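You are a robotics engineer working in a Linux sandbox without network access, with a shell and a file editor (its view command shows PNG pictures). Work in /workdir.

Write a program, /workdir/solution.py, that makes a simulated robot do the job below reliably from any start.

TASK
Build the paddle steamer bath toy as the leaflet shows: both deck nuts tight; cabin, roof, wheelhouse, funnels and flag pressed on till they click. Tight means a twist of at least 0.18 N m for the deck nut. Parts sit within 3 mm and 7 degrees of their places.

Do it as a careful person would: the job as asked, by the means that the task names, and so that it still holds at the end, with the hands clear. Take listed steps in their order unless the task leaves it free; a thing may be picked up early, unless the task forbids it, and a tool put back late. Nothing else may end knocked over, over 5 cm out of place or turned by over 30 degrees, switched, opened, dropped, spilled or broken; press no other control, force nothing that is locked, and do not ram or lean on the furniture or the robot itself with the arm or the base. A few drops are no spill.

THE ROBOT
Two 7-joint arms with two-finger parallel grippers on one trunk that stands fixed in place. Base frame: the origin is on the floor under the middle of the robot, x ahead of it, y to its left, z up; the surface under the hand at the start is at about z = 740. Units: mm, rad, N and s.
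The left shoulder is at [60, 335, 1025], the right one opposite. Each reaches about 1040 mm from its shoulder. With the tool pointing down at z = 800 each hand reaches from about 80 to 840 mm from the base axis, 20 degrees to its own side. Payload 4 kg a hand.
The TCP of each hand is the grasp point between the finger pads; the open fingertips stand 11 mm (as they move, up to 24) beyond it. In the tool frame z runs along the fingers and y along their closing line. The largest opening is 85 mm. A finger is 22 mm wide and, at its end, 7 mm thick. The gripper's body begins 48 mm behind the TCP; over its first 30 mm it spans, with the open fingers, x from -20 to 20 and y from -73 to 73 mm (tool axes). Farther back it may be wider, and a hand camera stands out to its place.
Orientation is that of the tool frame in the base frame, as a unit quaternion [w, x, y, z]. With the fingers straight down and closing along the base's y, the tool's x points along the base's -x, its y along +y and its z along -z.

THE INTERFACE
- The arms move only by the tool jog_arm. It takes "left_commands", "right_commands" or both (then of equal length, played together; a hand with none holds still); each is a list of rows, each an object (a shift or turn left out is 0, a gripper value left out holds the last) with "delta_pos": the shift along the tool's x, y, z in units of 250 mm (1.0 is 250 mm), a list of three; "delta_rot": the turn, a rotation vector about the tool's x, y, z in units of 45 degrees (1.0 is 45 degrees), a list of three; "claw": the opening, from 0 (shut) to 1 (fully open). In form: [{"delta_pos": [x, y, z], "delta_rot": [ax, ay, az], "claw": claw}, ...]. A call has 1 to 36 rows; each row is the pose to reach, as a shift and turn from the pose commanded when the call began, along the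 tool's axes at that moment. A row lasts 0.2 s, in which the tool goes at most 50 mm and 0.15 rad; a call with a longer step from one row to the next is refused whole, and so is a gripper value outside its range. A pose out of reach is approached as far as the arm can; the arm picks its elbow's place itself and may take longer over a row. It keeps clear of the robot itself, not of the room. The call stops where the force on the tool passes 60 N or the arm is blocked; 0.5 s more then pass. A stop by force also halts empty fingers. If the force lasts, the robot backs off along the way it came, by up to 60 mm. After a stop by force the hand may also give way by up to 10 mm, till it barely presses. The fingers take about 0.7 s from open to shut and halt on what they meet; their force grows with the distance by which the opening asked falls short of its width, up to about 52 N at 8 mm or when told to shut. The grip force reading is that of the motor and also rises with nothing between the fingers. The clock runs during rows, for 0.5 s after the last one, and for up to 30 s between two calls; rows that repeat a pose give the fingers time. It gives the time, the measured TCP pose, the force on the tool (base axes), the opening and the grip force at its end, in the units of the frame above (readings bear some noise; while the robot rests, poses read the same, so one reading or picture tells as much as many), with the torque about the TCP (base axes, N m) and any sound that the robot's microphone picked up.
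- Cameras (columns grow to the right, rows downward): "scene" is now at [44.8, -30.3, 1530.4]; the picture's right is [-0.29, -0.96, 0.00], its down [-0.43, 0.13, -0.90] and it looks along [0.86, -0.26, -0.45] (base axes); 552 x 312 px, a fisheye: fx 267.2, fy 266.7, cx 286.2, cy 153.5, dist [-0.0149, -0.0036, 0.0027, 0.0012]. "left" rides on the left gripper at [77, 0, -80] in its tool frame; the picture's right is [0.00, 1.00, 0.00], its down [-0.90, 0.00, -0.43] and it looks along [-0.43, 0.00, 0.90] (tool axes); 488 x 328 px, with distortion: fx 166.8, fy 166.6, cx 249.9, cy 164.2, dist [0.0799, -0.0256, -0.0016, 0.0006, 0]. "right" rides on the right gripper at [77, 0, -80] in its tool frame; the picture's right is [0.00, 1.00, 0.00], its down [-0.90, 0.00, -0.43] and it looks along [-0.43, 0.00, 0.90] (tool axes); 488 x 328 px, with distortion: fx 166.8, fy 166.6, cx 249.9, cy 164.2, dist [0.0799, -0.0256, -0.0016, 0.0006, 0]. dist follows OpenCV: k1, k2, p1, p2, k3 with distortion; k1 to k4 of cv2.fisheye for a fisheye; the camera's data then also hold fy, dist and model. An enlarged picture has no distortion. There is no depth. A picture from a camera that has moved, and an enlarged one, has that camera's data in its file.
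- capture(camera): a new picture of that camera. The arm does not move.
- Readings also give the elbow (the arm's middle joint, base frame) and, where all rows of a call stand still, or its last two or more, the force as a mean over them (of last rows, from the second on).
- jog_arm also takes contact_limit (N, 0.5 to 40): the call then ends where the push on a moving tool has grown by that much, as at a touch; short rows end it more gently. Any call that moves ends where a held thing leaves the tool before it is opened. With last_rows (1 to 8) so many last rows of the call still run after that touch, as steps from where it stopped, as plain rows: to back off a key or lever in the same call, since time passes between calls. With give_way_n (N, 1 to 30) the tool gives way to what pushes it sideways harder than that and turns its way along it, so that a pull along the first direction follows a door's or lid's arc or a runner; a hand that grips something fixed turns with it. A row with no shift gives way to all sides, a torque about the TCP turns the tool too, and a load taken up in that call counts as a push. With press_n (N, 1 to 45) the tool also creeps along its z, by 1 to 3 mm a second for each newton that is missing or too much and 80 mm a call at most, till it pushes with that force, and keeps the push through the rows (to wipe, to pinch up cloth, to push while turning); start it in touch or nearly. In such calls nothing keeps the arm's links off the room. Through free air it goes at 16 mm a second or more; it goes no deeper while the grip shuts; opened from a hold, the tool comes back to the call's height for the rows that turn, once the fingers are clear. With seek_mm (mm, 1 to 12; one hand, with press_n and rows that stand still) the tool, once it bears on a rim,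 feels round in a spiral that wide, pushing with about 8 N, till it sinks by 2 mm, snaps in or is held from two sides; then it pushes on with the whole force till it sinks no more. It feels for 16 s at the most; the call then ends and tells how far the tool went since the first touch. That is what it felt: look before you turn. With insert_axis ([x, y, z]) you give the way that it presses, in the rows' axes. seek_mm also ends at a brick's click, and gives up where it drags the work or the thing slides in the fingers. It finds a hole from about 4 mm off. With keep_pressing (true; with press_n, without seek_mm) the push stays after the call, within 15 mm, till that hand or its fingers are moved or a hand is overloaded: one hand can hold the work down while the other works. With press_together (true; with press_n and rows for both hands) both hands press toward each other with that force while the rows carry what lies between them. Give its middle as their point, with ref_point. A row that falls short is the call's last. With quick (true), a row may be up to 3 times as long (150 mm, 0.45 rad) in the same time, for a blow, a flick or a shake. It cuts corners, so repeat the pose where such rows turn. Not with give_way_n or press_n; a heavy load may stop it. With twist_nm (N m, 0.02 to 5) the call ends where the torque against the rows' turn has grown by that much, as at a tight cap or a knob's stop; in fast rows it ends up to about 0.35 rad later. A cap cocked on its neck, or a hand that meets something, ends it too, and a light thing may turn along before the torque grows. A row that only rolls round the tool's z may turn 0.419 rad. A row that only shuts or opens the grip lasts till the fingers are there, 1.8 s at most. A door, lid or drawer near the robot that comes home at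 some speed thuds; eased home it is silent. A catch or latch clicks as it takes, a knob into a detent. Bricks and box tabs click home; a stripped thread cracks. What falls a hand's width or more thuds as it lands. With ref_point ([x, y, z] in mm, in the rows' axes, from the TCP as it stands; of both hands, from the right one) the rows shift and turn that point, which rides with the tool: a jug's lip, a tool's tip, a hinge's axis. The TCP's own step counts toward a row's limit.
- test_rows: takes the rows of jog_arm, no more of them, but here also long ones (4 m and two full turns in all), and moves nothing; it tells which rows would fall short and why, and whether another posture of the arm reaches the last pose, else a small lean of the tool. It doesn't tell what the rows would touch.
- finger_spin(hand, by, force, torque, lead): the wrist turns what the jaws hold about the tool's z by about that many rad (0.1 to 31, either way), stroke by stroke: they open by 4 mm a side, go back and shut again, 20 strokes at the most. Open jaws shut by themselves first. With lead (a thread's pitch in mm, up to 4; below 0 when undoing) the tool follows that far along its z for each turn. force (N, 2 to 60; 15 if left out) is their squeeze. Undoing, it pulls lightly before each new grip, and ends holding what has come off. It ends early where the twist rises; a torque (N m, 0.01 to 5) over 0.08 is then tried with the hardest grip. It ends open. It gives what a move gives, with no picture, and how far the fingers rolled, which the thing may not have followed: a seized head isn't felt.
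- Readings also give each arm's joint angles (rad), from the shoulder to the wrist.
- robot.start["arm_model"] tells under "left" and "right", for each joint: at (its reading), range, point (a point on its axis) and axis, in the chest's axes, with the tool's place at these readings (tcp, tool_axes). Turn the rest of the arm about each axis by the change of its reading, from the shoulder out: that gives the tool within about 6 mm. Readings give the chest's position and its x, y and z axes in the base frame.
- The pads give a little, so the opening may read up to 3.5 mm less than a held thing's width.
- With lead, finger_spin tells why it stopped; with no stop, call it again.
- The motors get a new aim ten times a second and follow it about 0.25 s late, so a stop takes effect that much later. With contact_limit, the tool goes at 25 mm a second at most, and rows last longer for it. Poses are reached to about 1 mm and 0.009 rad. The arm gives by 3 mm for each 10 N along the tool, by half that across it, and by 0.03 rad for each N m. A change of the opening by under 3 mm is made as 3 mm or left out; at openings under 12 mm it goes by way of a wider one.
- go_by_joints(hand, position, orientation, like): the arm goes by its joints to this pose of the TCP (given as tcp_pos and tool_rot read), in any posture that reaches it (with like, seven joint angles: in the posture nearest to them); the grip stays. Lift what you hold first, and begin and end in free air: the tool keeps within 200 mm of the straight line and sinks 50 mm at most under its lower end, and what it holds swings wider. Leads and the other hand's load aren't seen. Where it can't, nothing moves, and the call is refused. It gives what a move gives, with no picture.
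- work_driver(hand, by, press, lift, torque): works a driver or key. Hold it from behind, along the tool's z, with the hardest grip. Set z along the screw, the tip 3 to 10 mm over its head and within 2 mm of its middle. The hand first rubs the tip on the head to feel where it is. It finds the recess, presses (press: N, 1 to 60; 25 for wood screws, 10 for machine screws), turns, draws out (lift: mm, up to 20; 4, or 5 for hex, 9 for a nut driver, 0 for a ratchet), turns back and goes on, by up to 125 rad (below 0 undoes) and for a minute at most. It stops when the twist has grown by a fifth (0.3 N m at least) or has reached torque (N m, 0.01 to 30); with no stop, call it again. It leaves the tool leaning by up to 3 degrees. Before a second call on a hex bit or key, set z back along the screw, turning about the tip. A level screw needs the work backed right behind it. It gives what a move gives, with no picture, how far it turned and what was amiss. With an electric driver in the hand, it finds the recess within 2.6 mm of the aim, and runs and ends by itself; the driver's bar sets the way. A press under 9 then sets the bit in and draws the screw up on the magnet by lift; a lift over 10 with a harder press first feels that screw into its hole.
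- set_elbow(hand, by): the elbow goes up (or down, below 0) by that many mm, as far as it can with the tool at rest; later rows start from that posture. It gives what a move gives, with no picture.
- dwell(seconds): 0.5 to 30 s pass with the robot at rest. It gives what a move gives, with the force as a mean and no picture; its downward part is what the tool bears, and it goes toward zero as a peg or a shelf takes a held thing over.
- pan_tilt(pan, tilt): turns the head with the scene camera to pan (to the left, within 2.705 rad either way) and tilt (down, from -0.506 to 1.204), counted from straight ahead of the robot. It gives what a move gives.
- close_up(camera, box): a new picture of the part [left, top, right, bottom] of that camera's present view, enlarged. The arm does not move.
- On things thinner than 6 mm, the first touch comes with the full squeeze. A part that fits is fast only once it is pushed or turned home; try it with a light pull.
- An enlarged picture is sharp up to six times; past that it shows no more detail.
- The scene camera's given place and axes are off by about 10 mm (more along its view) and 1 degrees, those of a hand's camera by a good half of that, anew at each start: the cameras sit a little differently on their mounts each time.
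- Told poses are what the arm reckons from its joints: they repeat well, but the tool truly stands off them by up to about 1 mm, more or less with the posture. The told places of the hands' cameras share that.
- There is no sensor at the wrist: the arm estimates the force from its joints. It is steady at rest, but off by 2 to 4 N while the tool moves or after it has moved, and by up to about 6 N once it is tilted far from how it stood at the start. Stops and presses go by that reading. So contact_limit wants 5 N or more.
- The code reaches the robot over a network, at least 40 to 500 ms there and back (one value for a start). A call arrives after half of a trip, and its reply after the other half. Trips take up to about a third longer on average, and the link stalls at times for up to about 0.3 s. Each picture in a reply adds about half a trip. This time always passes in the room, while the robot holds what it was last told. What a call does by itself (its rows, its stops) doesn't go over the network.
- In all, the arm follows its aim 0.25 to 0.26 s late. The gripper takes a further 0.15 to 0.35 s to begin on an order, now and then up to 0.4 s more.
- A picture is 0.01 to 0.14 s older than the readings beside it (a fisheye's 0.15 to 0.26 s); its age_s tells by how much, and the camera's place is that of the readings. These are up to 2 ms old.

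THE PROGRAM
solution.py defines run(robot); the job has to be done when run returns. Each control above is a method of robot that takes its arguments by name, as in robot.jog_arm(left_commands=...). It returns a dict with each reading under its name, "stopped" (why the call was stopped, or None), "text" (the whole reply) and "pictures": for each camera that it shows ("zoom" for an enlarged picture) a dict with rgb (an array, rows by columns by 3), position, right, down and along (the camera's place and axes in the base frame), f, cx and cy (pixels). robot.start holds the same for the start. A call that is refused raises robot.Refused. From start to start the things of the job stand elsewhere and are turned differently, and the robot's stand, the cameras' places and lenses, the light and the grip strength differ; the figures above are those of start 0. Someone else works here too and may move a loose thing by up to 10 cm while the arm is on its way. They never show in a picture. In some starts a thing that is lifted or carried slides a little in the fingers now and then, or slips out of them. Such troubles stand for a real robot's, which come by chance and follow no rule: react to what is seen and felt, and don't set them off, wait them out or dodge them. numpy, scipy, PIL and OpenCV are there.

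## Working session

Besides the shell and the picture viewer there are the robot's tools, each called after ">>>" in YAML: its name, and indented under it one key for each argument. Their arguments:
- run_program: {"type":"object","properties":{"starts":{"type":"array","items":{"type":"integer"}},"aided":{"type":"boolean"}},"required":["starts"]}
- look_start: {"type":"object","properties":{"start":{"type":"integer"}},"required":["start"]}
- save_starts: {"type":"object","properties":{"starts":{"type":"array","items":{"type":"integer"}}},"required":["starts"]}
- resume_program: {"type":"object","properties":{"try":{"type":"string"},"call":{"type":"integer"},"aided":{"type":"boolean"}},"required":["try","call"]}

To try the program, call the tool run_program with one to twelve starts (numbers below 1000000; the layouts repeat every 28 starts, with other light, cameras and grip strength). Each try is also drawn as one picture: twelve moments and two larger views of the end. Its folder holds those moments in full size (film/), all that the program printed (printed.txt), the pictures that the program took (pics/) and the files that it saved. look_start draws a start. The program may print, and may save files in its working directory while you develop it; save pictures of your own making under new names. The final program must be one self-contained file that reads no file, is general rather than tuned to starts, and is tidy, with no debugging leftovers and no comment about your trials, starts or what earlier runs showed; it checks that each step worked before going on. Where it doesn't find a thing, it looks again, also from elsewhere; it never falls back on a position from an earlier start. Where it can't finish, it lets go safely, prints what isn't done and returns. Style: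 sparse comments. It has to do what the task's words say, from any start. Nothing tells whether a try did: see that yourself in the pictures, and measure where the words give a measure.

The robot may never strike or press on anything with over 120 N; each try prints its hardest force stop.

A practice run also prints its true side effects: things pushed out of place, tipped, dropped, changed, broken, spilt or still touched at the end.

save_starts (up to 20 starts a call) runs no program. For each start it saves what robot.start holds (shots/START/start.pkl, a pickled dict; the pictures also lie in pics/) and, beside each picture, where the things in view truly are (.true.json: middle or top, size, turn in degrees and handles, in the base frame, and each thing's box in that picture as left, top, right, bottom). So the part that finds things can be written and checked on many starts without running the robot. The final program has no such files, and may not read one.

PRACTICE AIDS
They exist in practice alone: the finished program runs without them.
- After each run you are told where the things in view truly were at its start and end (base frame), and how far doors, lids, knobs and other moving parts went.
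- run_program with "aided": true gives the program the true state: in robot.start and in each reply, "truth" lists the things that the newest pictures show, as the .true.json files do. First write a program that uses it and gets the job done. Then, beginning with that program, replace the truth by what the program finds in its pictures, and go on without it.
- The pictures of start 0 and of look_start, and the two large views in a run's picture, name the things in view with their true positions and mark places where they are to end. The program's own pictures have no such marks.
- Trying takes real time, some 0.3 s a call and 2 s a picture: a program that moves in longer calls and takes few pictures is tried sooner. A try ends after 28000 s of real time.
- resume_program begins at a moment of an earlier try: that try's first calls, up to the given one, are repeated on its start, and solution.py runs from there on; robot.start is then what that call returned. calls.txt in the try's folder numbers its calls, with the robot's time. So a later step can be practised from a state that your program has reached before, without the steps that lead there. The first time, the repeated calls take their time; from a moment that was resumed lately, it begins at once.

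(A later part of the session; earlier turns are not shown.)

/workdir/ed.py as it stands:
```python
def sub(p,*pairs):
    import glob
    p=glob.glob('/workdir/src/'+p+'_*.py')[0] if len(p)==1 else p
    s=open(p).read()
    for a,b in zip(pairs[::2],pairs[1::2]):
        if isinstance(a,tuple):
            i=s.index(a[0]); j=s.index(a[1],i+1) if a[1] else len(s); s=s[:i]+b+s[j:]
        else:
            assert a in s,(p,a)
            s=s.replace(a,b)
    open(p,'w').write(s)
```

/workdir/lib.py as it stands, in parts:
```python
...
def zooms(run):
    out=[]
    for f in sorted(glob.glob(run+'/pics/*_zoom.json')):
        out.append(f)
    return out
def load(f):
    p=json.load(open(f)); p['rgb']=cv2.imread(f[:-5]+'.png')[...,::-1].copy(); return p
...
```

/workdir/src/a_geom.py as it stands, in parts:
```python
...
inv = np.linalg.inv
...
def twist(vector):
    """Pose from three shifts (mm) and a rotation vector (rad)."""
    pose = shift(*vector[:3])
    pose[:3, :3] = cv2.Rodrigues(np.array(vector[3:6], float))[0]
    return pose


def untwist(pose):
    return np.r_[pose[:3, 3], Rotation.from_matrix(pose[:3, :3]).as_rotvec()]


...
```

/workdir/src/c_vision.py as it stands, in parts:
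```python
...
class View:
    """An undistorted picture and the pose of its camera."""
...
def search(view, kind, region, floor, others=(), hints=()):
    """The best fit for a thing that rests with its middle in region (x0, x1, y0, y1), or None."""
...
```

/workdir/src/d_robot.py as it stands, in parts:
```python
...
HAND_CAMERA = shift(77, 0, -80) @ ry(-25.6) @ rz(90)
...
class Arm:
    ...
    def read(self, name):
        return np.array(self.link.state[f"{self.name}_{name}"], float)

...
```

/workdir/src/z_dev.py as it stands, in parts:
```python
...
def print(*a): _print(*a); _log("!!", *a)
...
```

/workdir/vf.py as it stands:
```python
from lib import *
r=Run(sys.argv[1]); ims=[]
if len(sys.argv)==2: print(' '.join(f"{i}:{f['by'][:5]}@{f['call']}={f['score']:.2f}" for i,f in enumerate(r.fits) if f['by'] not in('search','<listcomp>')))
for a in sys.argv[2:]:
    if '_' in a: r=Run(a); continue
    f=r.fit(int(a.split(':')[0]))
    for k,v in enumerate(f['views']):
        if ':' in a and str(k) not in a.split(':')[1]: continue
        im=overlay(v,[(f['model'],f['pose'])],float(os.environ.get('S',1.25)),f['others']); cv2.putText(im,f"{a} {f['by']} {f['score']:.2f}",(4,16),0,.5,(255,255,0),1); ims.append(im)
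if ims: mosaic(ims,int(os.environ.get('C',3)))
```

>>> run_program:
  starts: [227,201,202,205,208,213,217,222]

```text
start 227: the program ran to its end; ended at 2607 s after 1191 calls; force stops 0; side effects: none; picture: runs/032_start227/film.png
truly, at the start (base frame, mm): steamer hull middle [698.0, 144.0, 770.0], turned -55.0 degrees; ballast block middle [577.0, 367.0, 757.0], turned -90.0 degrees; paddle wheel axle middle [713.0, 395.0, 773.0], turned -89.0 degrees; steamer deck middle [665.0, 506.0, 754.0], turned 1.0 degrees; steamer mast middle [725.0, -298.0, 793.0], turned -90.0 degrees; lookout basket middle [630.0, -52.0, 747.0], turned 115.0 degrees; steamer rudder middle [560.0, -294.0, 751.0], turned 58.0 degrees; deck nut middle [577.0, -128.0, 752.0], turned -90.0 degrees; deck nut middle [582.0, -207.0, 752.0], turned 93.0 degrees; steamer cabin middle [775.0, -220.0, 762.0], turned 84.0 degrees; cabin roof middle [705.0, -158.0, 754.0], turned -90.0 degrees; steamer wheelhouse middle [979.0, -176.0, 753.0], turned 46.0 degrees; steamer funnel middle [722.0, -58.0, 751.0], turned 108.0 degrees; steamer funnel middle [631.0, -253.0, 755.0], turned -146.0 degrees; mast flag middle [678.0, -251.0, 748.0], turned -19.0 degrees; grey toy tray middle [667.0, 454.0, 745.0], turned -89.0 degrees
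truly, at the end (base frame, mm): steamer hull middle [598.0, 125.0, 770.0], turned -115.0 degrees; ballast block middle [611.0, 154.0, 758.0], turned 65.0 degrees; paddle wheel axle middle [589.0, 106.0, 773.0], turned -114.0 degrees; steamer deck middle [602.0, 132.0, 792.0], turned -115.0 degrees; steamer mast middle [725.0, -298.0, 793.0], turned -90.0 degrees; lookout basket middle [630.0, -52.0, 747.0], turned 115.0 degrees; steamer rudder middle [560.0, -294.0, 751.0], turned 58.0 degrees; deck nut middle [559.0, 40.0, 795.0], turned -143.0 degrees; deck nut middle [632.0, 198.0, 795.0], turned 47.0 degrees; steamer cabin middle [775.0, -220.0, 762.0], turned 84.0 degrees; cabin roof middle [705.0, -158.0, 754.0], turned -90.0 degrees; steamer wheelhouse middle [979.0, -176.0, 753.0], turned 46.0 degrees; steamer funnel middle [722.0, -58.0, 751.0], turned 108.0 degrees; steamer funnel middle [631.0, -253.0, 755.0], turned -146.0 degrees; mast flag middle [678.0, -251.0, 748.0], turned -19.0 degrees
Trying again: the deck nut doesn't settle in its place
Trying again: the deck nut doesn't settle in its place
Trying again: the deck nut doesn't settle in its place
Stopped: the deck nut doesn't settle in its place. Not done: deck nut, cabin, cabin roof, wheelhouse, funnel, funnel, mast, lookout basket, flag, rudder, last check of the catches.

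start 201: the program ran to its end; ended at 1761 s after 843 calls; force stops 0; side effects: none; picture: runs/032_start201/film.png
truly, at the start (base frame, mm): steamer hull middle [680.0, 125.0, 770.0], turned 33.0 degrees; ballast block middle [600.0, 372.0, 757.0], turned -86.0 degrees; paddle wheel axle middle [748.0, 380.0, 773.0], turned -86.0 degrees; steamer deck middle [694.0, 489.0, 754.0], turned 4.0 degrees; steamer mast middle [725.0, -298.0, 793.0], turned -90.0 degrees; lookout basket middle [577.0, -244.0, 751.0], turned -90.0 degrees; steamer rudder middle [679.0, -286.0, 749.0], turned -132.0 degrees; deck nut middle [595.0, -43.0, 748.0], turned -94.0 degrees; deck nut middle [776.0, -298.0, 752.0], turned 82.0 degrees; steamer cabin middle [788.0, -158.0, 762.0], turned -90.0 degrees; cabin roof middle [705.0, -158.0, 754.0], turned -90.0 degrees; steamer wheelhouse middle [866.0, -223.0, 753.0], turned -7.0 degrees; steamer funnel middle [619.0, -254.0, 755.0], turned -103.0 degrees; steamer funnel middle [735.0, -240.0, 755.0], turned -62.0 degrees; mast flag middle [687.0, -85.0, 750.0], turned -98.0 degrees; grey toy tray middle [699.0, 437.0, 745.0], turned -86.0 degrees
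truly, at the end (base frame, mm): steamer hull middle [612.0, 156.0, 770.0], turned -123.0 degrees; ballast block middle [629.0, 182.0, 758.0], turned 57.0 degrees; paddle wheel axle middle [600.0, 138.0, 773.0], turned -123.0 degrees; steamer deck middle [617.0, 163.0, 792.0], turned -123.0 degrees; steamer mast middle [678.0, 256.0, 836.0], turned -150.0 degrees; lookout basket middle [678.0, 256.0, 854.0], turned -180.0 degrees; steamer rudder middle [529.0, 29.0, 771.0], turned -123.0 degrees; deck nut middle [561.0, 78.0, 795.0], turned -60.0 degrees; deck nut middle [656.0, 223.0, 795.0], turned 29.0 degrees; steamer cabin middle [609.0, 150.0, 805.0], turned -123.0 degrees; cabin roof middle [609.0, 150.0, 828.0], turned -123.0 degrees; steamer wheelhouse middle [627.0, 178.0, 841.0], turned 57.0 degrees; steamer funnel middle [590.0, 122.0, 850.0], turned -168.0 degrees; steamer funnel middle [607.0, 149.0, 850.0], turned 147.0 degrees; mast flag middle [673.0, 248.0, 880.0], turned -123.0 degrees
The steamer is built.

start 202: the program ran to its end; ended at 1829 s after 807 calls; force stops 0; side effects: none; picture: runs/032_start202/film.png
truly, at the start (base frame, mm): steamer hull middle [673.0, 35.0, 770.0], turned 139.0 degrees; ballast block middle [576.0, 270.0, 757.0], turned -33.0 degrees; paddle wheel axle middle [700.0, 282.0, 773.0], turned -91.0 degrees; steamer deck middle [657.0, 395.0, 754.0], turned -1.0 degrees; steamer mast middle [714.0, -405.0, 793.0], turned -92.0 degrees; lookout basket middle [603.0, -217.0, 751.0], turned 68.0 degrees; steamer rudder middle [661.0, -401.0, 749.0], turned -158.0 degrees; deck nut middle [595.0, -290.0, 752.0], turned 172.0 degrees; deck nut middle [575.0, -141.0, 748.0], turned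 -142.0 degrees; steamer cabin middle [781.0, -267.0, 762.0], turned -92.0 degrees; cabin roof middle [698.0, -265.0, 754.0], turned -92.0 degrees; steamer wheelhouse middle [867.0, -278.0, 753.0], turned -78.0 degrees; steamer funnel middle [658.0, -161.0, 751.0], turned 92.0 degrees; steamer funnel middle [750.0, -373.0, 755.0], turned 16.0 degrees; mast flag middle [716.0, -361.0, 748.0], turned -88.0 degrees; green toy tray middle [677.0, -316.0, 760.0], turned -92.0 degrees
truly, at the end (base frame, mm): steamer hull middle [610.0, 77.0, 770.0], turned -121.0 degrees; ballast block middle [626.0, 103.0, 758.0], turned 59.0 degrees; paddle wheel axle middle [599.0, 58.0, 773.0], turned -121.0 degrees; steamer deck middle [614.0, 83.0, 792.0], turned -121.0 degrees; steamer mast middle [673.0, 179.0, 836.0], turned -116.0 degrees; lookout basket middle [673.0, 179.0, 854.0], turned 104.0 degrees; steamer rudder middle [531.0, -53.0, 771.0], turned -122.0 degrees; deck nut middle [561.0, -4.0, 795.0], turned -96.0 degrees; deck nut middle [652.0, 145.0, 795.0], turned 134.0 degrees; steamer cabin middle [607.0, 71.0, 805.0], turned -121.0 degrees; cabin roof middle [607.0, 71.0, 828.0], turned -121.0 degrees; steamer wheelhouse middle [624.0, 99.0, 841.0], turned -121.0 degrees; steamer funnel middle [589.0, 42.0, 850.0], turned -166.0 degrees; steamer funnel middle [606.0, 69.0, 850.0], turned -176.0 degrees; mast flag middle [667.0, 171.0, 880.0], turned -121.0 degrees
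The steamer is built.

start 205: the program ran to its end; ended at 1802 s after 793 calls; force stops 0; side effects: none; picture: runs/032_start205/film.png
truly, at the start (base frame, mm): steamer hull middle [694.0, -88.0, 770.0], turned 172.0 degrees; ballast block middle [612.0, 232.0, 757.0], turned 101.0 degrees; paddle wheel axle middle [694.0, 192.0, 771.0], turned -176.0 degrees; steamer deck middle [681.0, 331.0, 754.0], turned 3.0 degrees; steamer mast middle [725.0, -448.0, 793.0], turned -90.0 degrees; lookout basket middle [566.0, -409.0, 751.0], turned -168.0 degrees; steamer rudder middle [598.0, -446.0, 771.0], turned 0.0 degrees; deck nut middle [595.0, -296.0, 752.0], turned 88.0 degrees; deck nut middle [669.0, -440.0, 752.0], turned 164.0 degrees; steamer cabin middle [883.0, -316.0, 758.0], turned 97.0 degrees; cabin roof middle [705.0, -308.0, 754.0], turned -90.0 degrees; steamer wheelhouse middle [804.0, -395.0, 757.0], turned -123.0 degrees; steamer funnel middle [703.0, -214.0, 751.0], turned -114.0 degrees; steamer funnel middle [733.0, -400.0, 755.0], turned 119.0 degrees; mast flag middle [653.0, -320.0, 748.0], turned -100.0 degrees; green toy tray middle [685.0, -360.0, 760.0], turned -90.0 degrees
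truly, at the end (base frame, mm): steamer hull middle [599.0, -34.0, 770.0], turned -91.0 degrees; ballast block middle [600.0, -3.0, 758.0], turned -90.0 degrees; paddle wheel axle middle [600.0, -57.0, 773.0], turned -90.0 degrees; steamer deck middle [600.0, -27.0, 792.0], turned -91.0 degrees; steamer mast middle [601.0, 86.0, 836.0], turned 3.0 degrees; lookout basket middle [601.0, 85.0, 854.0], turned -94.0 degrees; steamer rudder middle [598.0, -187.0, 771.0], turned -90.0 degrees; deck nut middle [598.0, -128.0, 795.0], turned -153.0 degrees; deck nut middle [600.0, 46.0, 795.0], turned -93.0 degrees; steamer cabin middle [599.0, -42.0, 805.0], turned 89.0 degrees; cabin roof middle [599.0, -42.0, 828.0], turned -91.0 degrees; steamer wheelhouse middle [600.0, -9.0, 841.0], turned -90.0 degrees; steamer funnel middle [599.0, -44.0, 850.0], turned -166.0 degrees; steamer funnel middle [599.0, -76.0, 850.0], turned -165.0 degrees; mast flag middle [600.0, 76.0, 880.0], turned -91.0 degrees
The steamer is built.

start 208: the program ran to its end; ended at 1702 s after 805 calls; force stops 0; side effects: none; picture: runs/032_start208/film.png
truly, at the start (base frame, mm): steamer hull middle [686.0, 28.0, 770.0], turned -169.0 degrees; ballast block middle [587.0, 217.0, 753.0], turned 107.0 degrees; paddle wheel axle middle [691.0, 354.0, 773.0], turned 78.0 degrees; steamer deck middle [679.0, 448.0, 754.0], turned -7.0 degrees; steamer mast middle [725.0, -348.0, 793.0], turned -90.0 degrees; lookout basket middle [577.0, -294.0, 751.0], turned -90.0 degrees; steamer rudder middle [598.0, -346.0, 771.0], turned 0.0 degrees; deck nut middle [584.0, -124.0, 748.0], turned 72.0 degrees; deck nut middle [580.0, -212.0, 752.0], turned -60.0 degrees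; steamer cabin middle [788.0, -208.0, 762.0], turned -90.0 degrees; cabin roof middle [705.0, -208.0, 754.0], turned -90.0 degrees; steamer wheelhouse middle [915.0, -261.0, 753.0], turned -74.0 degrees; steamer funnel middle [740.0, -125.0, 751.0], turned -96.0 degrees; steamer funnel middle [690.0, -303.0, 755.0], turned -168.0 degrees; mast flag middle [682.0, -110.0, 744.0], turned -27.0 degrees
truly, at the end (base frame, mm): steamer hull middle [626.0, 65.0, 770.0], turned -122.0 degrees; ballast block middle [642.0, 92.0, 758.0], turned -122.0 degrees; paddle wheel axle middle [613.0, 47.0, 773.0], turned 58.0 degrees; steamer deck middle [630.0, 72.0, 792.0], turned -122.0 degrees; steamer mast middle [690.0, 167.0, 836.0], turned -58.0 degrees; lookout basket middle [690.0, 166.0, 854.0], turned -179.0 degrees; steamer rudder middle [546.0, -65.0, 771.0], turned -120.0 degrees; deck nut middle [668.0, 133.0, 795.0], turned -150.0 degrees; deck nut middle [576.0, -15.0, 795.0], turned -37.0 degrees; steamer cabin middle [622.0, 59.0, 805.0], turned -122.0 degrees; cabin roof middle [622.0, 59.0, 828.0], turned -122.0 degrees; steamer wheelhouse middle [640.0, 87.0, 841.0], turned -122.0 degrees; steamer funnel middle [621.0, 58.0, 850.0], turned 178.0 degrees; steamer funnel middle [604.0, 30.0, 850.0], turned -168.0 degrees; mast flag middle [685.0, 158.0, 880.0], turned -122.0 degrees
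The steamer is built.

start 213: the program ran to its end; ended at 1782 s after 895 calls; force stops 0; side effects: none; picture: runs/032_start213/film.png
truly, at the start (base frame, mm): steamer hull middle [665.0, -96.0, 770.0], turned 158.0 degrees; ballast block middle [648.0, 68.0, 753.0], turned -145.0 degrees; paddle wheel axle middle [739.0, 187.0, 773.0], turned -88.0 degrees; steamer deck middle [688.0, 297.0, 754.0], turned 2.0 degrees; steamer mast middle [725.0, -498.0, 793.0], turned -90.0 degrees; lookout basket middle [588.0, -423.0, 751.0], turned -36.0 degrees; steamer rudder middle [604.0, -476.0, 749.0], turned -56.0 degrees; deck nut middle [682.0, -505.0, 752.0], turned 5.0 degrees; deck nut middle [568.0, -356.0, 752.0], turned -74.0 degrees; steamer cabin middle [788.0, -358.0, 762.0], turned -90.0 degrees; cabin roof middle [694.0, -412.0, 754.0], turned -50.0 degrees; steamer wheelhouse middle [867.0, -373.0, 753.0], turned -11.0 degrees; steamer funnel middle [648.0, -324.0, 755.0], turned -75.0 degrees; steamer funnel middle [618.0, -273.0, 751.0], turned 78.0 degrees; mast flag middle [614.0, -377.0, 748.0], turned 116.0 degrees; green toy tray middle [685.0, -410.0, 760.0], turned -90.0 degrees
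truly, at the end (base frame, mm): steamer hull middle [555.0, -64.0, 770.0], turned -91.0 degrees; ballast block middle [556.0, -33.0, 758.0], turned 88.0 degrees; paddle wheel axle middle [554.0, -86.0, 773.0], turned -91.0 degrees; steamer deck middle [556.0, -57.0, 792.0], turned -91.0 degrees; steamer mast middle [558.0, 55.0, 836.0], turned -28.0 degrees; lookout basket middle [558.0, 56.0, 854.0], turned -10.0 degrees; steamer rudder middle [552.0, -216.0, 771.0], turned -91.0 degrees; deck nut middle [557.0, 16.0, 795.0], turned 47.0 degrees; deck nut middle [553.0, -158.0, 795.0], turned 12.0 degrees; steamer cabin middle [555.0, -72.0, 805.0], turned -91.0 degrees; cabin roof middle [555.0, -72.0, 828.0], turned -91.0 degrees; steamer wheelhouse middle [556.0, -39.0, 841.0], turned 89.0 degrees; steamer funnel middle [555.0, -74.0, 850.0], turned 180.0 degrees; steamer funnel middle [555.0, -106.0, 850.0], turned -153.0 degrees; mast flag middle [558.0, 45.0, 880.0], turned -91.0 degrees
Trying again: the left arm stopped in row 8 (left hand): the held thing left the tool; the commanded pose is now the measured one
The steamer is built.

start 217: the program ran to its end; ended at 1820 s after 821 calls; force stops 0; side effects: none; picture: runs/032_start217/film.png
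truly, at the start (base frame, mm): steamer hull middle [665.0, -64.0, 770.0], turned -22.0 degrees; ballast block middle [586.0, 226.0, 757.0], turned 84.0 degrees; paddle wheel axle middle [737.0, 232.0, 771.0], turned 34.0 degrees; steamer deck middle [674.0, 368.0, 754.0], turned 7.0 degrees; steamer mast middle [715.0, -398.0, 793.0], turned -91.0 degrees; lookout basket middle [572.0, -275.0, 751.0], turned 174.0 degrees; steamer rudder middle [584.0, -333.0, 750.0], turned -131.0 degrees; deck nut middle [597.0, -206.0, 752.0], turned 51.0 degrees; deck nut middle [665.0, -394.0, 752.0], turned -40.0 degrees; steamer cabin middle [781.0, -260.0, 762.0], turned -91.0 degrees; cabin roof middle [698.0, -258.0, 754.0], turned -91.0 degrees; steamer wheelhouse middle [886.0, -322.0, 753.0], turned 101.0 degrees; steamer funnel middle [753.0, -340.0, 755.0], turned 103.0 degrees; steamer funnel middle [695.0, -338.0, 755.0], turned -138.0 degrees; mast flag middle [609.0, -280.0, 748.0], turned 10.0 degrees; green toy tray middle [677.0, -309.0, 760.0], turned -91.0 degrees
truly, at the end (base frame, mm): steamer hull middle [611.0, -6.0, 770.0], turned -124.0 degrees; ballast block middle [629.0, 20.0, 758.0], turned -124.0 degrees; paddle wheel axle middle [599.0, -25.0, 773.0], turned -124.0 degrees; steamer deck middle [616.0, 1.0, 792.0], turned -124.0 degrees; steamer mast middle [679.0, 94.0, 836.0], turned -137.0 degrees; lookout basket middle [679.0, 94.0, 854.0], turned 82.0 degrees; steamer rudder middle [526.0, -132.0, 771.0], turned -125.0 degrees; deck nut middle [655.0, 61.0, 795.0], turned 170.0 degrees; deck nut middle [559.0, -84.0, 795.0], turned -99.0 degrees; steamer cabin middle [608.0, -12.0, 805.0], turned 56.0 degrees; cabin roof middle [608.0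, -12.0, 828.0], turned -124.0 degrees; steamer wheelhouse middle [626.0, 16.0, 841.0], turned 56.0 degrees; steamer funnel middle [589.0, -40.0, 850.0], turned -168.0 degrees; steamer funnel middle [607.0, -13.0, 850.0], turned 176.0 degrees; mast flag middle [673.0, 85.0, 880.0], turned -124.0 degrees
The steamer is built.

start 222: the program ran to its end; ended at 1844 s after 870 calls; force stops 0; side effects: none; picture: runs/032_start222/film.png
truly, at the start (base frame, mm): steamer hull middle [680.0, 4.0, 770.0], turned -8.0 degrees; ballast block middle [575.0, 154.0, 753.0], turned -100.0 degrees; paddle wheel axle middle [743.0, 282.0, 773.0], turned -87.0 degrees; steamer deck middle [691.0, 391.0, 754.0], turned 3.0 degrees; steamer mast middle [724.0, -389.0, 793.0], turned -94.0 degrees; lookout basket middle [580.0, -326.0, 751.0], turned -94.0 degrees; steamer rudder middle [598.0, -379.0, 771.0], turned -4.0 degrees; deck nut middle [587.0, -210.0, 752.0], turned -94.0 degrees; deck nut middle [584.0, -268.0, 752.0], turned -94.0 degrees; steamer cabin middle [796.0, -253.0, 762.0], turned -94.0 degrees; cabin roof middle [713.0, -248.0, 754.0], turned -94.0 degrees; steamer wheelhouse middle [857.0, -379.0, 753.0], turned -36.0 degrees; steamer funnel middle [706.0, -339.0, 755.0], turned -159.0 degrees; steamer funnel middle [632.0, -209.0, 755.0], turned -126.0 degrees; mast flag middle [661.0, -325.0, 748.0], turned 56.0 degrees; green toy tray middle [690.0, -299.0, 760.0], turned -94.0 degrees
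truly, at the end (base frame, mm): steamer hull middle [600.0, -19.0, 770.0], turned -121.0 degrees; ballast block middle [616.0, 7.0, 758.0], turned -121.0 degrees; paddle wheel axle middle [589.0, -38.0, 773.0], turned -122.0 degrees; steamer deck middle [604.0, -13.0, 792.0], turned -121.0 degrees; steamer mast middle [662.0, 82.0, 836.0], turned -133.0 degrees; lookout basket middle [662.0, 82.0, 854.0], turned 177.0 degrees; steamer rudder middle [521.0, -150.0, 771.0], turned -120.0 degrees; deck nut middle [551.0, -99.0, 795.0], turned 154.0 degrees; deck nut middle [641.0, 50.0, 795.0], turned 150.0 degrees; steamer cabin middle [596.0, -26.0, 805.0], turned -121.0 degrees; cabin roof middle [596.0, -26.0, 828.0], turned -121.0 degrees; steamer wheelhouse middle [613.0, 3.0, 841.0], turned 59.0 degrees; steamer funnel middle [595.0, -27.0, 850.0], turned 178.0 degrees; steamer funnel middle [578.0, -55.0, 850.0], turned -166.0 degrees; mast flag middle [657.0, 74.0, 880.0], turned -122.0 degrees
Trying again: the right arm stopped in row 7 (right hand): the held thing left the tool; the commanded pose is now the measured one
Trying again: the fingers met something above the cabin roof
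The steamer is built.
```

```bash
cd /workdir; python3 st.py 032 | cut -c1-250; grep -E "ACTION|RESULT" runs/032_start227/log.txt | sed -n 7,24p | cut -c1-150; awk '/ACTION screw_down/{n++} n==3' runs/032_start227/log.txt | grep -Ev "sight|boat|host" | cut -c1-520 | head -30
```

```text
201 L5 ..| cabi pr *32 | roof H#247(0.82 3mm 0d) pr *32 | whee pr *32 | funn pr *32 | funn pr *20 | mast | bask | flag stage ri pr *20 | rudd ri [The steamer is built.]
202 L6 | bloc | axle | deck H#100(0.85 6mm 1d) | nut sc | nut sc | cabi pr *45 | roof H#236(0.90 3mm 0d) pr *32 | whee pr *32 | funn pr *20 | funn pr *32 | mast | bask | flag ri pr *20 | rudd ri [The steamer is built.]
205 L9 ..| cabi stage H#197(0.42 4mm 0d) pr *32 | roof H#242(0.92 3mm 0d) pr *32 | whee pr *20 | funn pr *32 | funn pr *32 | mast | bask | flag H#421(0.73 0mm 3d) ri pr *20 | rudd [The steamer is built.]
208 L12 ..| cabi pr *32 | roof H#241(0.91 3mm 0d) pr *32 | whee pr *45 | funn stage pr *20 | funn pr *20 | mast | bask | flag H#418(0.69 0mm 5d) ri pr *20 | rudd [The steamer is built.]
213 L17 | bloc H#63(0.69 2mm 0d) | axle | deck [left arm stopped in row 8 (left hand): held thing left tool;] | deck | nut sc | nut sc | cabi stage pr *32 | roof H#292(0.72 3mm 0d) pr *32 | whee H#327(0.63 4mm 0d) pr *32 | funn pr *32 | funn pr *20 |
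217 L21 ..| cabi pr *32 | roof H#257(0.85 3mm 0d) pr *32 | whee pr *32 | funn pr *32 | funn pr *20 | mast | bask | flag ri pr *20 | rudd ri [The steamer is built.]
222 L26 [right arm stopped in row 7 (right hand): held thing left too] | bloc | axle | deck H#109(0.59 4mm 0d) | nut sc | nut H#177(0.79 3mm 0d) sc | cabi stage H#225(0.71 5mm 0d) pr *45 | roof [fingers met something above cabin roof] | roof H#276(0.
227 L3 ..sc sc sc sc sc [deck nut doesn't settle in its place] sc sc sc sc sc sc sc [deck nut doesn't settle in its place] sc sc sc sc sc sc sc [deck nut doesn't settle in its place] sc sc sc sc sc sc sc [Stopped: deck nut doesn't settle in its place
#116 ACTION bring deck nut 259.6
#138 RESULT deck nut 0.75 1.00 <0.0 -0.1 8.2 r 0.1 0.1 0.0>
#138 ACTION screw_down deck nut 297.4
#143 RESULT deck nut 0.68 1.00 <-0.5 -0.1 7.6 r 0.3 -0.7 -0.0>
#147 RESULT deck nut 0.72 0.85 <-0.1 0.1 0.7 r -0.2 -0.5 0.0>
#147 ACTION bring deck nut 546.4
#172 RESULT deck nut 0.72 1.00 <-0.3 -0.7 6.8 r -0.2 -0.0 0.0>
#172 ACTION screw_down deck nut 595.7
#177 RESULT deck nut 0.68 1.00 <-0.0 -0.7 7.1 r 0.5 0.1 0.0>
#181 RESULT deck nut 0.66 1.00 <-0.5 0.5 1.3 r -0.1 -0.2 0.0>
#181 ACTION screw_down deck nut 860.6
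#186 RESULT deck nut 0.69 1.00 <-0.5 -0.3 2.1 r -0.1 -0.2 0.0>
#190 RESULT deck nut 0.71 0.88 <-0.6 0.3 0.7 r 0.1 -0.2 -0.0>
#190 ACTION screw_down deck nut 921.9
#195 RESULT deck nut 0.69 1.00 <-0.5 -0.3 1.8 r -0.1 -0.2 0.0>
#199 RESULT deck nut 0.76 0.79 <-0.5 0.3 0.5 r 0.2 -0.5 -0.0>
#199 ACTION screw_down deck nut 984.7
#204 RESULT deck nut 0.67 1.00 <-0.5 -0.2 1.9 r -0.0 -0.3 0.0>
#181 ACTION screw_down deck nut 860.6
#181 plan spot to press on right True 1.56 0 14 14 [562.3 26.6 833.6 0.60 0.35 0.00 120.0] [562.3 26.6 833.6 0.60 0.35 0.00 120.0]
  c345 jog l 290.2 589.5 961.5 F 0 1 0 o 85.3 0 
  c346 jog r 562.6 27.0 883.3 F -2 -0 -1 o 84.8 0 
#182 plan spot to press on right True 1.62 0 14 14 [560.0 29.4 834.4 0.60 0.35 0.00 120.0] [560.0 29.4 834.4 0.60 0.35 0.00 120.0]
  c348 jog r 562.6 27.0 883.3 F -1 -0 -1 o 0.0 43 
  c349 jog r 559.0 28.0 869.0 F -2 -0 -2 o 0.0 42 
  c350 jog r contact=7 559.0 28.2 833.5 F -2 -0 -2 o 0.0 42 
  c351 jog r contact=6 559.4 28.2 829.4 F -2 -0 -1 o 0.0 46 TOUCH
  c352 jog r press_n=15 keep_pr=True 559.2 27.8 828.9 F -3 -2 16 o 0.0 46 
#182 plan deck nut left True 0.04 27 41 41 [609.5 202.6 815.9 -0.00 -0.00 -0.00 27.8] [609.5 202.6 815.9 -0.00 -0.00 -0.00 27.8]
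  c354 jog l 609.5 203.0 865.9 F -1 1 -0 o 85.3 0 
#186 RESULT deck nut 0.69 1.00 <-0.5 -0.3 2.1 r -0.1 -0.2 0.0>
#186 plan deck nut left True -0.39 27 41 41 [610.4 201.2 815.6 -0.00 -0.00 -0.00 30.0] [610.4 201.2 815.6 -0.00 0.00 0.00 -60.0]
  c358 jog l 609.9 202.9 866.5 F -1 1 -0 o 41.2 0 
  c359 jog l 612.2 201.4 856.1 F 1 1 1 o 41.2 0 
  c360 jog l contact=7 611.7 201.1 821.1 F -1 0 2 o 41.2 0 
  c361 jog l 612.4 201.2 823.0 F -1 0 1 o 34.0 0 
  c362 jog l 611.7 200.8 823.3 F -0 0 1 o 34.0 0 
  c363 fin l by=3 force=20 torque=0.27 lead=1.25 611.5 201.3 828.2 F -1 -1 -0 o 0.0 45 q7 -1.363 fingers rolled: 0.017 | strokes: 1 | stopped: the grip shut on nothing
  c364 jog l 611.5 201.3 828.3 F -1 -1 -0 o 0.0 45 
  c365 jog l 610.9 201.2 877.8 F -1 -0 -1 o 0.0 45 
  c366 jog l 611.2 201.2 877.9 F -0 -1 -0 o 85.3 0 
  c367 jog r 559.8 28.7 829.4 F -1 1 1 o 0.0 46 
  c368 jog r 559.7 28.7 829.4 F -1 1 1 o 0.0 46 
  c369 jog r 559.3 28.0 876.9 F -2 1 -2 o 0.0 43 
  c370 jog r 559.2 28.0 876.6 F -2 1 -2 o 84.8 0 
#190 RESULT deck nut 0.71 0.88 <-0.6 0.3 0.7 r 0.1 -0.2 -0.0>
```

```bash
cd /workdir && awk '/ACTION screw_down/{n++} n==2' runs/032_start227/log.txt | grep -Ev "plan spot| jog r" | sed 's/by=3 force=20 torque=0.27 lead=1.25//' | cut -c1-190 | awk '!/jog l/ || NR<22' | head -44;  python3 vf.py 032_start227 177 186 181 183 184:1 182
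```

```text
#172 ACTION screw_down deck nut 595.7
  c273 jog l 288.6 589.5 958.9 F 0 -0 -1 o 85.3 0 
#173 sight 0.84 0.89 [-1.50 0.88 0.66 0.07 -0.10 -0.74 0.05] <584.4 133.6 740.7 h -106.6 0.1 -142.9>
#173 plan deck nut left True 0.01 27 41 41 [604.3 202.7 821.5 -0.00 0.00 0.00 -152.4] [604.3 202.7 821.5 -0.00 0.00 0.00 -152.4]
  c284 jog l 604.0 201.6 871.0 F -1 0 1 o 85.3 0 
  c285 jog l 604.0 201.9 871.3 F -1 0 1 o 85.3 0 
#174 sight 0.94 0.69 [1.71 -1.32 0.58 -0.20 -0.10 0.57 -0.16] <586.1 132.1 740.6 h -106.0 0.2 115.5>
#175 boat 0.91 0.42 [0.45 0.41 -0.11 -0.05 0.01 0.09 -0.80]
#176 host 0.00 0.00 [0.00 0.00 0.00 0.00 0.00 0.00 0.00]
#177 RESULT deck nut 0.68 1.00 <-0.0 -0.7 7.1 r 0.5 0.1 0.0>
#177 plan deck nut left True -0.39 27 41 41 [606.2 202.0 821.2 -0.00 -0.00 -0.00 -150.0] [606.2 202.0 821.2 -0.00 -0.00 -0.00 -105.0]
  c289 jog l 603.4 201.7 871.6 F -0 0 1 o 41.2 0 
  c290 jog l 602.5 200.2 861.2 F 0 -0 1 o 41.2 0 
  c291 jog l contact=7 602.5 200.6 825.9 F 1 -1 1 o 41.2 0 
  c292 jog l 603.1 200.3 826.1 F 1 -1 1 o 34.0 0 
  c293 jog l 602.7 199.8 825.9 F 0 1 0 o 34.0 0 
  c294 fin l  604.6 201.2 826.3 F -1 0 -0 o 39.7 0 q7 1.859 fingers rolled: 3.002 | strokes: 2
  c295 jog l 604.9 201.0 826.0 F -0 0 0 o 34.4 0 
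  c296 jog l 604.8 201.3 826.7 F 0 0 -0 o 34.4 0 
  c297 fin l  604.5 200.3 825.9 F 0 0 -0 o 38.9 0 q7 1.475 fingers rolled: 3.002 | strokes: 2
  c298 jog l 604.3 200.3 826.1 F 0 0 -0 o 33.6 0 
  c300 fin l  605.5 201.1 825.4 F -1 1 -0 o 38.9 0 q7 1.395 fingers rolled: 3.002 | strokes: 2
  c303 fin l  604.8 199.8 825.2 F -0 0 1 o 39.3 0 q7 1.389 fingers rolled: 3.002 | strokes: 2
  c306 fin l  606.9 201.1 824.5 F -1 0 0 o 39.3 0 q7 1.407 fingers rolled: 3.002 | strokes: 2
  c309 fin l  606.7 200.2 824.6 F -0 1 -1 o 38.9 0 q7 1.433 fingers rolled: 3.002 | strokes: 2
  c312 fin l  607.0 200.5 823.9 F -1 1 2 o 38.9 0 q7 1.421 fingers rolled: 3.002 | strokes: 2
  c315 fin l  607.6 200.3 823.3 F -0 -0 -0 o 39.7 0 q7 1.426 fingers rolled: 3.002 | strokes: 2
  c318 fin l  608.0 200.1 822.8 F 0 1 0 o 39.7 0 q7 1.438 fingers rolled: 3.002 | strokes: 2
  c321 fin l  608.9 200.7 822.0 F -1 0 1 o 38.9 0 q7 1.426 fingers rolled: 3.002 | strokes: 2
  c324 fin l  608.3 199.9 822.4 F 0 0 1 o 38.9 0 q7 1.422 fingers rolled: 3.002 | strokes: 2
  c327 fin l  609.0 200.5 821.2 F -1 0 1 o 39.3 0 q7 1.44 fingers rolled: 3.002 | strokes: 2
  c330 fin l  610.3 200.1 827.9 F -0 1 2 o 12.8 0 q7 1.485 fingers rolled: 3.002 | strokes: 3
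  c333 fin l  610.5 199.9 827.8 F -1 -1 0 o 0.0 45 q7 -0.986 fingers rolled: 0.0 | strokes: 0 | stopped: the jaws are shut, and hold nothing
#178 sight 0.92 0.68 [2.21 -0.71 -0.26 -0.10 -0.02 -1.52 -0.23] <588.9 131.8 739.7 h -107.5 0.1 99.1>
#179 boat 0.80 0.41 [-0.14 -0.86 -0.24 -0.04 0.01 -0.00 -0.12]
#180 host 0.00 0.00 [0.00 0.00 0.00 0.00 0.00 0.00 0.00]
#181 RESULT deck nut 0.66 1.00 <-0.5 0.5 1.3 r -0.1 -0.2 0.0>
```

View /workdir/pics/m.png

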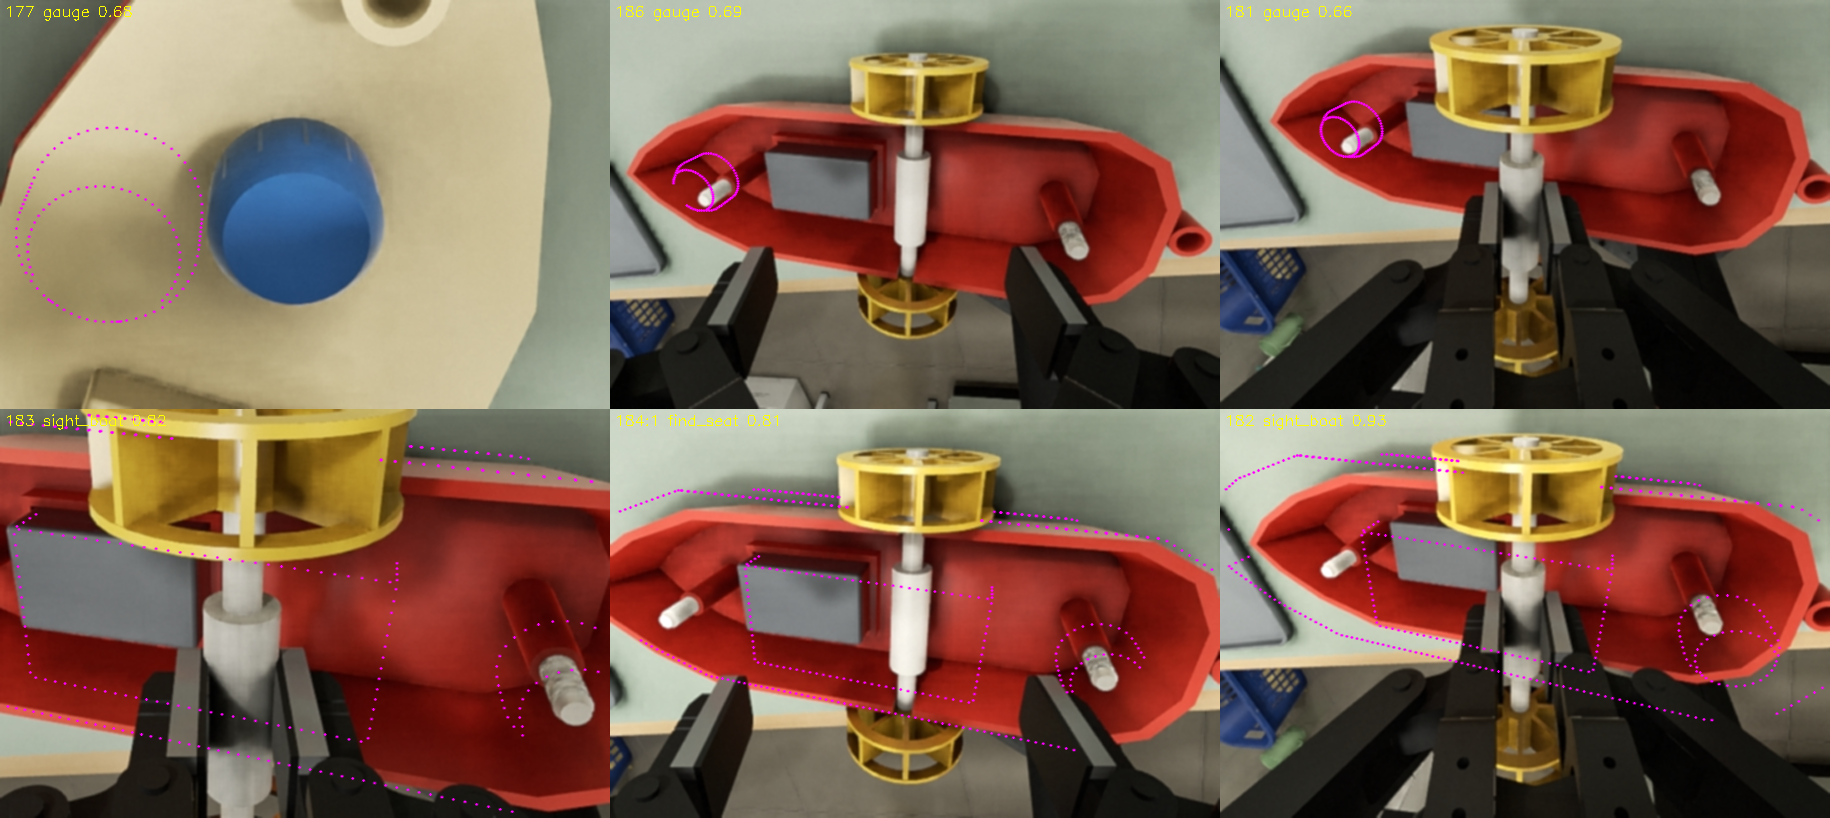

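```bash
cd /workdir && cat > t5.py <<'EOF'
import re,glob,sys,json,numpy as np
for d in sorted(glob.glob("runs/%s*/log.txt"%sys.argv[1])):
    L=open(d).read().split("\n"); out=[]
    for i,l in enumerate(L):
        if "contact=7" in l:
            p=next(x for x in L[i::-1] if " plan " in x); g=np.array(re.search(r"\[(\S+) (\S+) (\S+)",p).groups(),float)
            a=np.array(re.search(r"jog \w (\S+) (\S+) (\S+)",L[i-1]).groups(),float)
            out.append(l.split()[2]+p.split()[2][:2]+"%.0f"%(a[2]-35-g[2]))
    print(d.split("/")[1]," ".join(out[:30]))
EOF
python3 t5.py 032; ls runs/032_start227/pics | wc -l; ls runs/032_start201/pics | wc -l; ls runs/032_start227/pics | tr '\n' ' ' | cut -c1-900; grep -n "mount" runs/032_start227/log.txt; cat runs/032_start227/pics/000_left.json; echo; cat start0/pics/000_left.json
```

```text
032_start201 lhu-0 lba-1 lpa0 lde-1 rde-0 lsp-0 rde-1 rde-1 rsp-1 lde-1 rca-1 lsp-1 rca-1 lsp0 rwh-0 lsp-0 rfu-0 lsp-0 rfu-1 lsp0 rma-1 llo-0 rfl-1 lfl0 lfl-1 lsp-1 rru-0 rru-1
032_start202 lhu-0 lba-1 lpa-1 lde-0 rde-0 lsp-1 rde-0 lde-0 rsp-1 lde-0 rca-1 lsp-0 rca-1 rsp-1 rwh-1 lsp-0 rfu-1 lsp-0 rfu-0 lsp-1 rma-1 llo0 rfl-1 lfl-1 lsp-0 rru-1 rru-1
032_start205 rhu-1 lba0 lpa-0 lde0 rde-1 lsp-1 rde-1 rde-1 rsp-0 lde-0 rca-1 lca-0 lsp-1 rca-1 rsp-1 rwh-1 rsp0 rfu-0 rsp-1 rfu-0 rsp-0 rma-1 rlo-1 rfl-1 lfl-0 lsp-0 rru-1
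032_start208 lhu0 lba0 lpa0 lde0 rde-1 lsp0 rde-0 lde-0 rsp-0 lde-0 rca-1 lsp-0 rca-1 lsp-0 rwh-1 lsp0 rfu-0 rfu-1 lsp0 rfu-1 lsp-0 rma-0 llo-0 lfl-0 lfl-1 lsp-0 rru-1
032_start213 rhu-0 lba0 lpa-1 lde-0 lde-1 rde-1 lsp0 rde-1 rde-0 rsp-1 lde-0 rca-0 rca-1 rsp-1 rca-1 rsp-1 rwh-0 lsp-1 rfu-1 rsp-1 rfu-1 rsp0 rma-0 rlo-0 rfl-1 lfl0 lsp0 rru-1 rru-1 rru-1
032_start217 rhu-0 lba-1 lpa0 lde0 rde-0 lsp0 rde-1 rde-1 rsp-0 lde-1 rca0 lsp0 rca-1 rsp-1 rwh-1 lsp0 rfu-1 rsp-1 rfu-1 rsp-0 rma-1 rlo-0 rfl-1 lfl0 lsp-0 rru-1 lru-0
032_start222 rhu-1 rhu-1 lba0 lpa-0 lde-1 rde-1 lsp0 rde-0 rde-1 rsp-0 lde-1 rca-1 rca-0 lsp-0 rca-1 rca-1 rsp-1 rwh-0 lsp0 rfu-0 rsp-0 rfu-1 rsp-1 rma-1 rlo-0 rfl-0 lfl-0 lsp-0 rru-0
032_start227 lhu5 lba6 lpa5 lde6 lde5 lsp5 rde-0 lde6 rsp-1 lde5 rsp-0 lde6 rsp-0 lde6 rsp-1 lde5 rsp-1 lde5 rsp-1 lde6 rsp-1 lde5 lbo6 rsp-1 lde6 rsp-1 lde5 rsp-1 lde6 rsp-2
582
566
000_left.json 000_left.png 000_right.json 000_right.png 000_scene.json 000_scene.png 006_zoom.json 006_zoom.png 007_zoom.json 007_zoom.png 008_zoom.json 008_zoom.png 012_zoom.json 012_zoom.png 013_zoom.json 013_zoom.png 017_zoom.json 017_zoom.png 021_zoom.json 021_zoom.png 028_zoom.json 028_zoom.png 029_zoom.json 029_zoom.png 033_zoom.json 033_zoom.png 037_zoom.json 037_zoom.png 041_zoom.json 041_zoom.png 042_zoom.json 042_zoom.png 043_zoom.json 043_zoom.png 044_zoom.json 044_zoom.png 046_zoom.json 046_zoom.png 047_zoom.json 047_zoom.png 051_zoom.json 051_zoom.png 052_zoom.json 052_zoom.png 056_zoom.json 056_zoom.png 061_zoom.json 061_zoom.png 067_zoom.json 067_zoom.png 074_zoom.json 074_zoom.png 079_zoom.json 079_zoom.png 082_zoom.json 082_zoom.png 087_zoom.json 087_zoom.png 095_zoom.json 095_zoom.png 097_zoom.json 097_zoom.png 098_zoom.json 098_zoom.png 1001_zoom.json 1001_zoom.png 100
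12:#8 mount right <1.9 -1.6 2.0 r -0.2 -0.5 -0.0> <693.5 153.0 740.0 h -55.6 0.0 0.0> rms 0.15 [1.01 1.00 0.98]
20:#18 mount left <-6.3 1.7 -19.5 r -0.1 0.7 -0.4> <694.2 151.4 739.9 h -54.9 0.0 0.0> rms 0.30 [1.00 1.00 0.99]
{"position": [422.4, 222.2, 1121.9], "right": [0.0001, 1.0, 0.0013], "down": [0.9021, -0.0006, 0.4314], "along": [0.4314, 0.0012, -0.9022], "f": 166.8, "cx": 249.9, "cy": 164.2, "fy": 166.6, "dist": [0.0799, -0.0256, -0.0016, 0.0006, 0], "model": "radial", "age_s": 0.082}
{"position": [359.1, 147.6, 1158.5], "right": [-0.0016, 1.0, -0.0001], "down": [0.9013, 0.0015, 0.4331], "along": [0.4331, 0.0005, -0.9013], "f": 166.8, "cx": 249.9, "cy": 164.2, "fy": 166.6, "dist": [0.0799, -0.0256, -0.0016, 0.0006, 0], "model": "radial", "age_s": 0.035}
```

>>> save_starts:
  starts: [227]

```text
shots/227: start.pkl, pics/000_scene.true.json, pics/000_right.true.json, pics/000_left.true.json
```

```bash
cd /workdir && python3 - <<'EOF'
from ed import sub
sub('lib.py', "sorted(glob.glob(run+'/pics/*_zoom.json'))", "sorted(glob.glob(run+'/pics/*_zoom.json'),key=lambda f:int(f.split('/')[-1].split('_')[0]))")
EOF
cat > t6.py <<'EOF'
from lib import *
for d in sorted(glob.glob("shots/*/start.pkl"), key=lambda d: int(d.split("/")[1])):
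    s = pickle.load(open(d, "rb")); out = []
    for n in ("left", "right"):
        tool = twist(np.r_[s[n + "_tcp_pos"], Rotation.from_quat(np.roll(s[n + "_tool_rot"], -1)).as_rotvec()])
        e = untwist(inv(tool) @ View(s["pictures"][n]).told @ inv(HAND_CAMERA)) * [1, 1, 1, 57, 57, 57]
        out.append(e.round(1) if np.abs(e).max() > 0.35 else "ok")
    print(d.split("/")[1], *out, end=" | ")
EOF
python3 t6.py; echo; for p in 020 022 024 025 028 029 030; do python3 t5.py $p; done | cut -c1-70 | grep -E "[a-z]-?[2-9]"
```

```text
0 [ 0.2  0.9 -0.1  0.   0.  -0.1] [ 0.5  0.5 -0.7  0.   0.1  0. ] | 1 [-0.5  0.9 -0.4  0.1  0.1  0. ] [-0.2  0.7 -0.6  0.1  0.1  0.1] | 2 [-1.  -0.  -0.5  0.1  0.1 -0. ] [-0.4  0.7 -0.5  0.   0.1  0. ] | 3 [-0.8 -0.5 -0.6  0.  -0.  -0. ] [-1.  -0.1 -0.8  0.1 -0.1 -0.1] | 4 [ 1.1  0.8 -0.  -0.1  0.2 -0.1] [ 1.   0.3 -0.7 -0.1  0.2 -0. ] | 5 [-0.8  0.7 -0.5 -0.   0.1 -0. ] [-0.3  0.8 -0.7 -0.   0.1 -0. ] | 6 [ 1.  -0.   0.1  0.1  0.1 -0.1] [ 1.  -0.1 -0.5 -0.   0.1 -0. ] | 7 [-0.5  0.3 -0.3  0.   0.2 -0. ] [-0.2  0.7 -1.1  0.   0.2 -0. ] | 8 [-0.4 -0.7 -0.  -0.   0.1  0.1] [-0.7 -0.6 -0.5  0.   0.1  0.1] | 9 [ 0.6 -1.  -0.5 -0.1  0.   0.1] [-0.1 -0.9 -0.9 -0.1  0.   0. ] | 10 [-0.1  0.8 -0.1 -0.   0.3  0. ] [ 0.4  0.6 -0.2 -0.   0.2 -0.1] | 11 [ 0.7  1.  -0.4 -0.   0.   0. ] [ 0.9  0.5 -0.9 -0.   0.1  0. ] | 12 [ 0.7 -0.4 -0.4 -0.1  0.2  0.1] [ 0.6 -1.  -0.8 -0.   0.2  0.1] | 13 [ 0.2  0.7 -0.3 -0.   0.1 -0. ] [ 0.5  0.6 -0.6 -0.1  0.1 -0. ] | 14 [-0.7 -0.5 -0.5 -0.  -0.  -0.1] [-0.7 -0.1 -0.9  0.   0.  -0.1] | 15 [-0.   1.  -0.7  0.1  0.2 -0. ] [-0.1  0.9 -1.1  0.1  0.2 -0. ] | 16 [ 0.8  0.8 -0.3  0.1  0.1 -0.1] [ 0.9  0.6 -0.8  0.   0.2 -0.1] | 17 [ 0.2 -0.6 -0.5  0.   0.1  0.1] [-0.  -0.6 -0.6 -0.   0.1 -0. ] | 18 [-0.9  0.3 -0.2 -0.1  0.1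 -0.1] [-0.9  0.9 -0.6 -0.   0.1 -0.1] | 19 [ 1.2 -0.7 -0.5  0.   0.1  0.1] [ 0.7 -0.5 -0.9  0.   0.   0.1] | 20 [ 0.5 -1.4 -0.3  0.1  0.   0.1] [-0.  -1.1 -1.1  0.   0.   0.1] | 21 [ 0.9  0.9 -0.   0.   0.3 -0. ] [ 0.7  0.3 -0.6  0.   0.3  0. ] | 22 [-0.3 -0.4 -0.4 -0.1  0.1 -0.1] [-0.6 -0.6 -0.7 -0.1  0.  -0.1] | 23 [ 0.2  0.9 -0.  -0.   0.1 -0. ] [ 0.5  0.8 -1.1  0.   0.2 -0. ] | 24 [ 1.4  0.2 -0.5  0.   0.2  0. ] [ 0.6 -0.1 -0.6 -0.   0.1 -0. ] | 25 [ 0.8 -0.   0.1 -0.   0.1  0.1] [ 0.5 -0.3 -0.7  0.   0.1  0. ] | 26 [ 2.6  0.7  0.2  0.  -0.  -0.2] [ 0.7  0.5 -1.  -0.   0.  -0.1] | 27 [-0.3 -1.2 -0.4  0.1  0.2  0.1] [-0.7 -0.7 -0.7  0.   0.2  0. ] | 227 [-3.2  0.7  5.2 -0.2  0.   0.1] [-0.1  0.9 -0.7 -0.2  0.1  0.1] | 
020_start64 lhu-1 lba0 lpa-0 lde-0 rde-0 lsp-0 rde-0 rde-1 rsp-1 lde-0
020_start65 rhu-2 lba-1 lpa-0 lde-0 rde-1 lsp-1 rde-2 rde-1 rsp-1 lde-
020_start66 lhu-0 lba-0 lpa0 lde0 rde-1 lsp-1 rde-1 rde-1 rsp-1 lde-0 
020_start67 lhu-0 lba0 lpa-1 lde-0 rde-1 lsp-1 rde-1 rde-0 rsp-1 lde-1
020_start68 lhu-0 lba0 lpa-0 lde-0 rde0 lsp-0 rde-0 lde0 rsp-1 lde-1 r
022_start84 rhu-1 lba-0 lpa-1 lde0 rde-1 lsp0 rde-0 lde-0 rsp-1 lde-1 
022_start85 lhu-0 lba0 lpa1 lde-0 rde-1 lsp-0 rde0 lde0 rsp-2 lde-0 rc
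022_start86 
022_start87 lhu-1 lba-0 lpa1 lde0 lde0 lsp-0 rde-1 lde-0 rsp-1 lde-0 r
022_start88 
022_start89 lhu-0 lba0 lpa0 lde-0 lde-0 lsp0 rde-0 rde-1 rsp-0 lde-0 r
022_start97 
022_start99 
028_start160 rhu-2 lba-0 lbo-0 lbo0 lpa-1 lde-0 lde-1 lsp-0 rde-1 lde0
028_start167 rhu-1 lba-0 lpa0 lde0 rde-2 lsp-0 rde-1 rde-1 rsp-1 lde-0
029_start163 rhu-1 lba-0 lpa-1 lde-0 rde-1 lsp0 rde-1 rde-1 rsp-2 lde-
029_start172 rhu-1 lba-0 lpa-0 lde-0 rde-1 lsp-0 rde-1 rde-1 rsp-2 lde
029_start89 lhu-0 lba-0 lpa-0 lde0 lde-0 lsp0 rde-0 rde-1 rsp-0 lde-0 
030_start146 lhu0 lba-0 lpa-1 rpa-1 lde0 lde-0 rde-2 lsp0 rde-2 lde-1 
030_start148 lhu-0 lba-0 lpa-0 rpa-0 lde0 rde0 lsp-0 rde-2 lde-0 lde-0Traceback (most recent call last):
  File "/workdir/t5.py", line 7, in <module>
    a=np.array(re.search(r"jog \w (\S+) (\S+) (\S+)",L[i-1]).groups(),float)
ValueError: could not convert string to float: 'contact=7'
Traceback (most recent call last):
  File "/workdir/t5.py", line 7, in <module>
    a=np.array(re.search(r"jog \w (\S+) (\S+) (\S+)",L[i-1]).groups(),float)
ValueError: could not convert string to float: 'contact=7'
```

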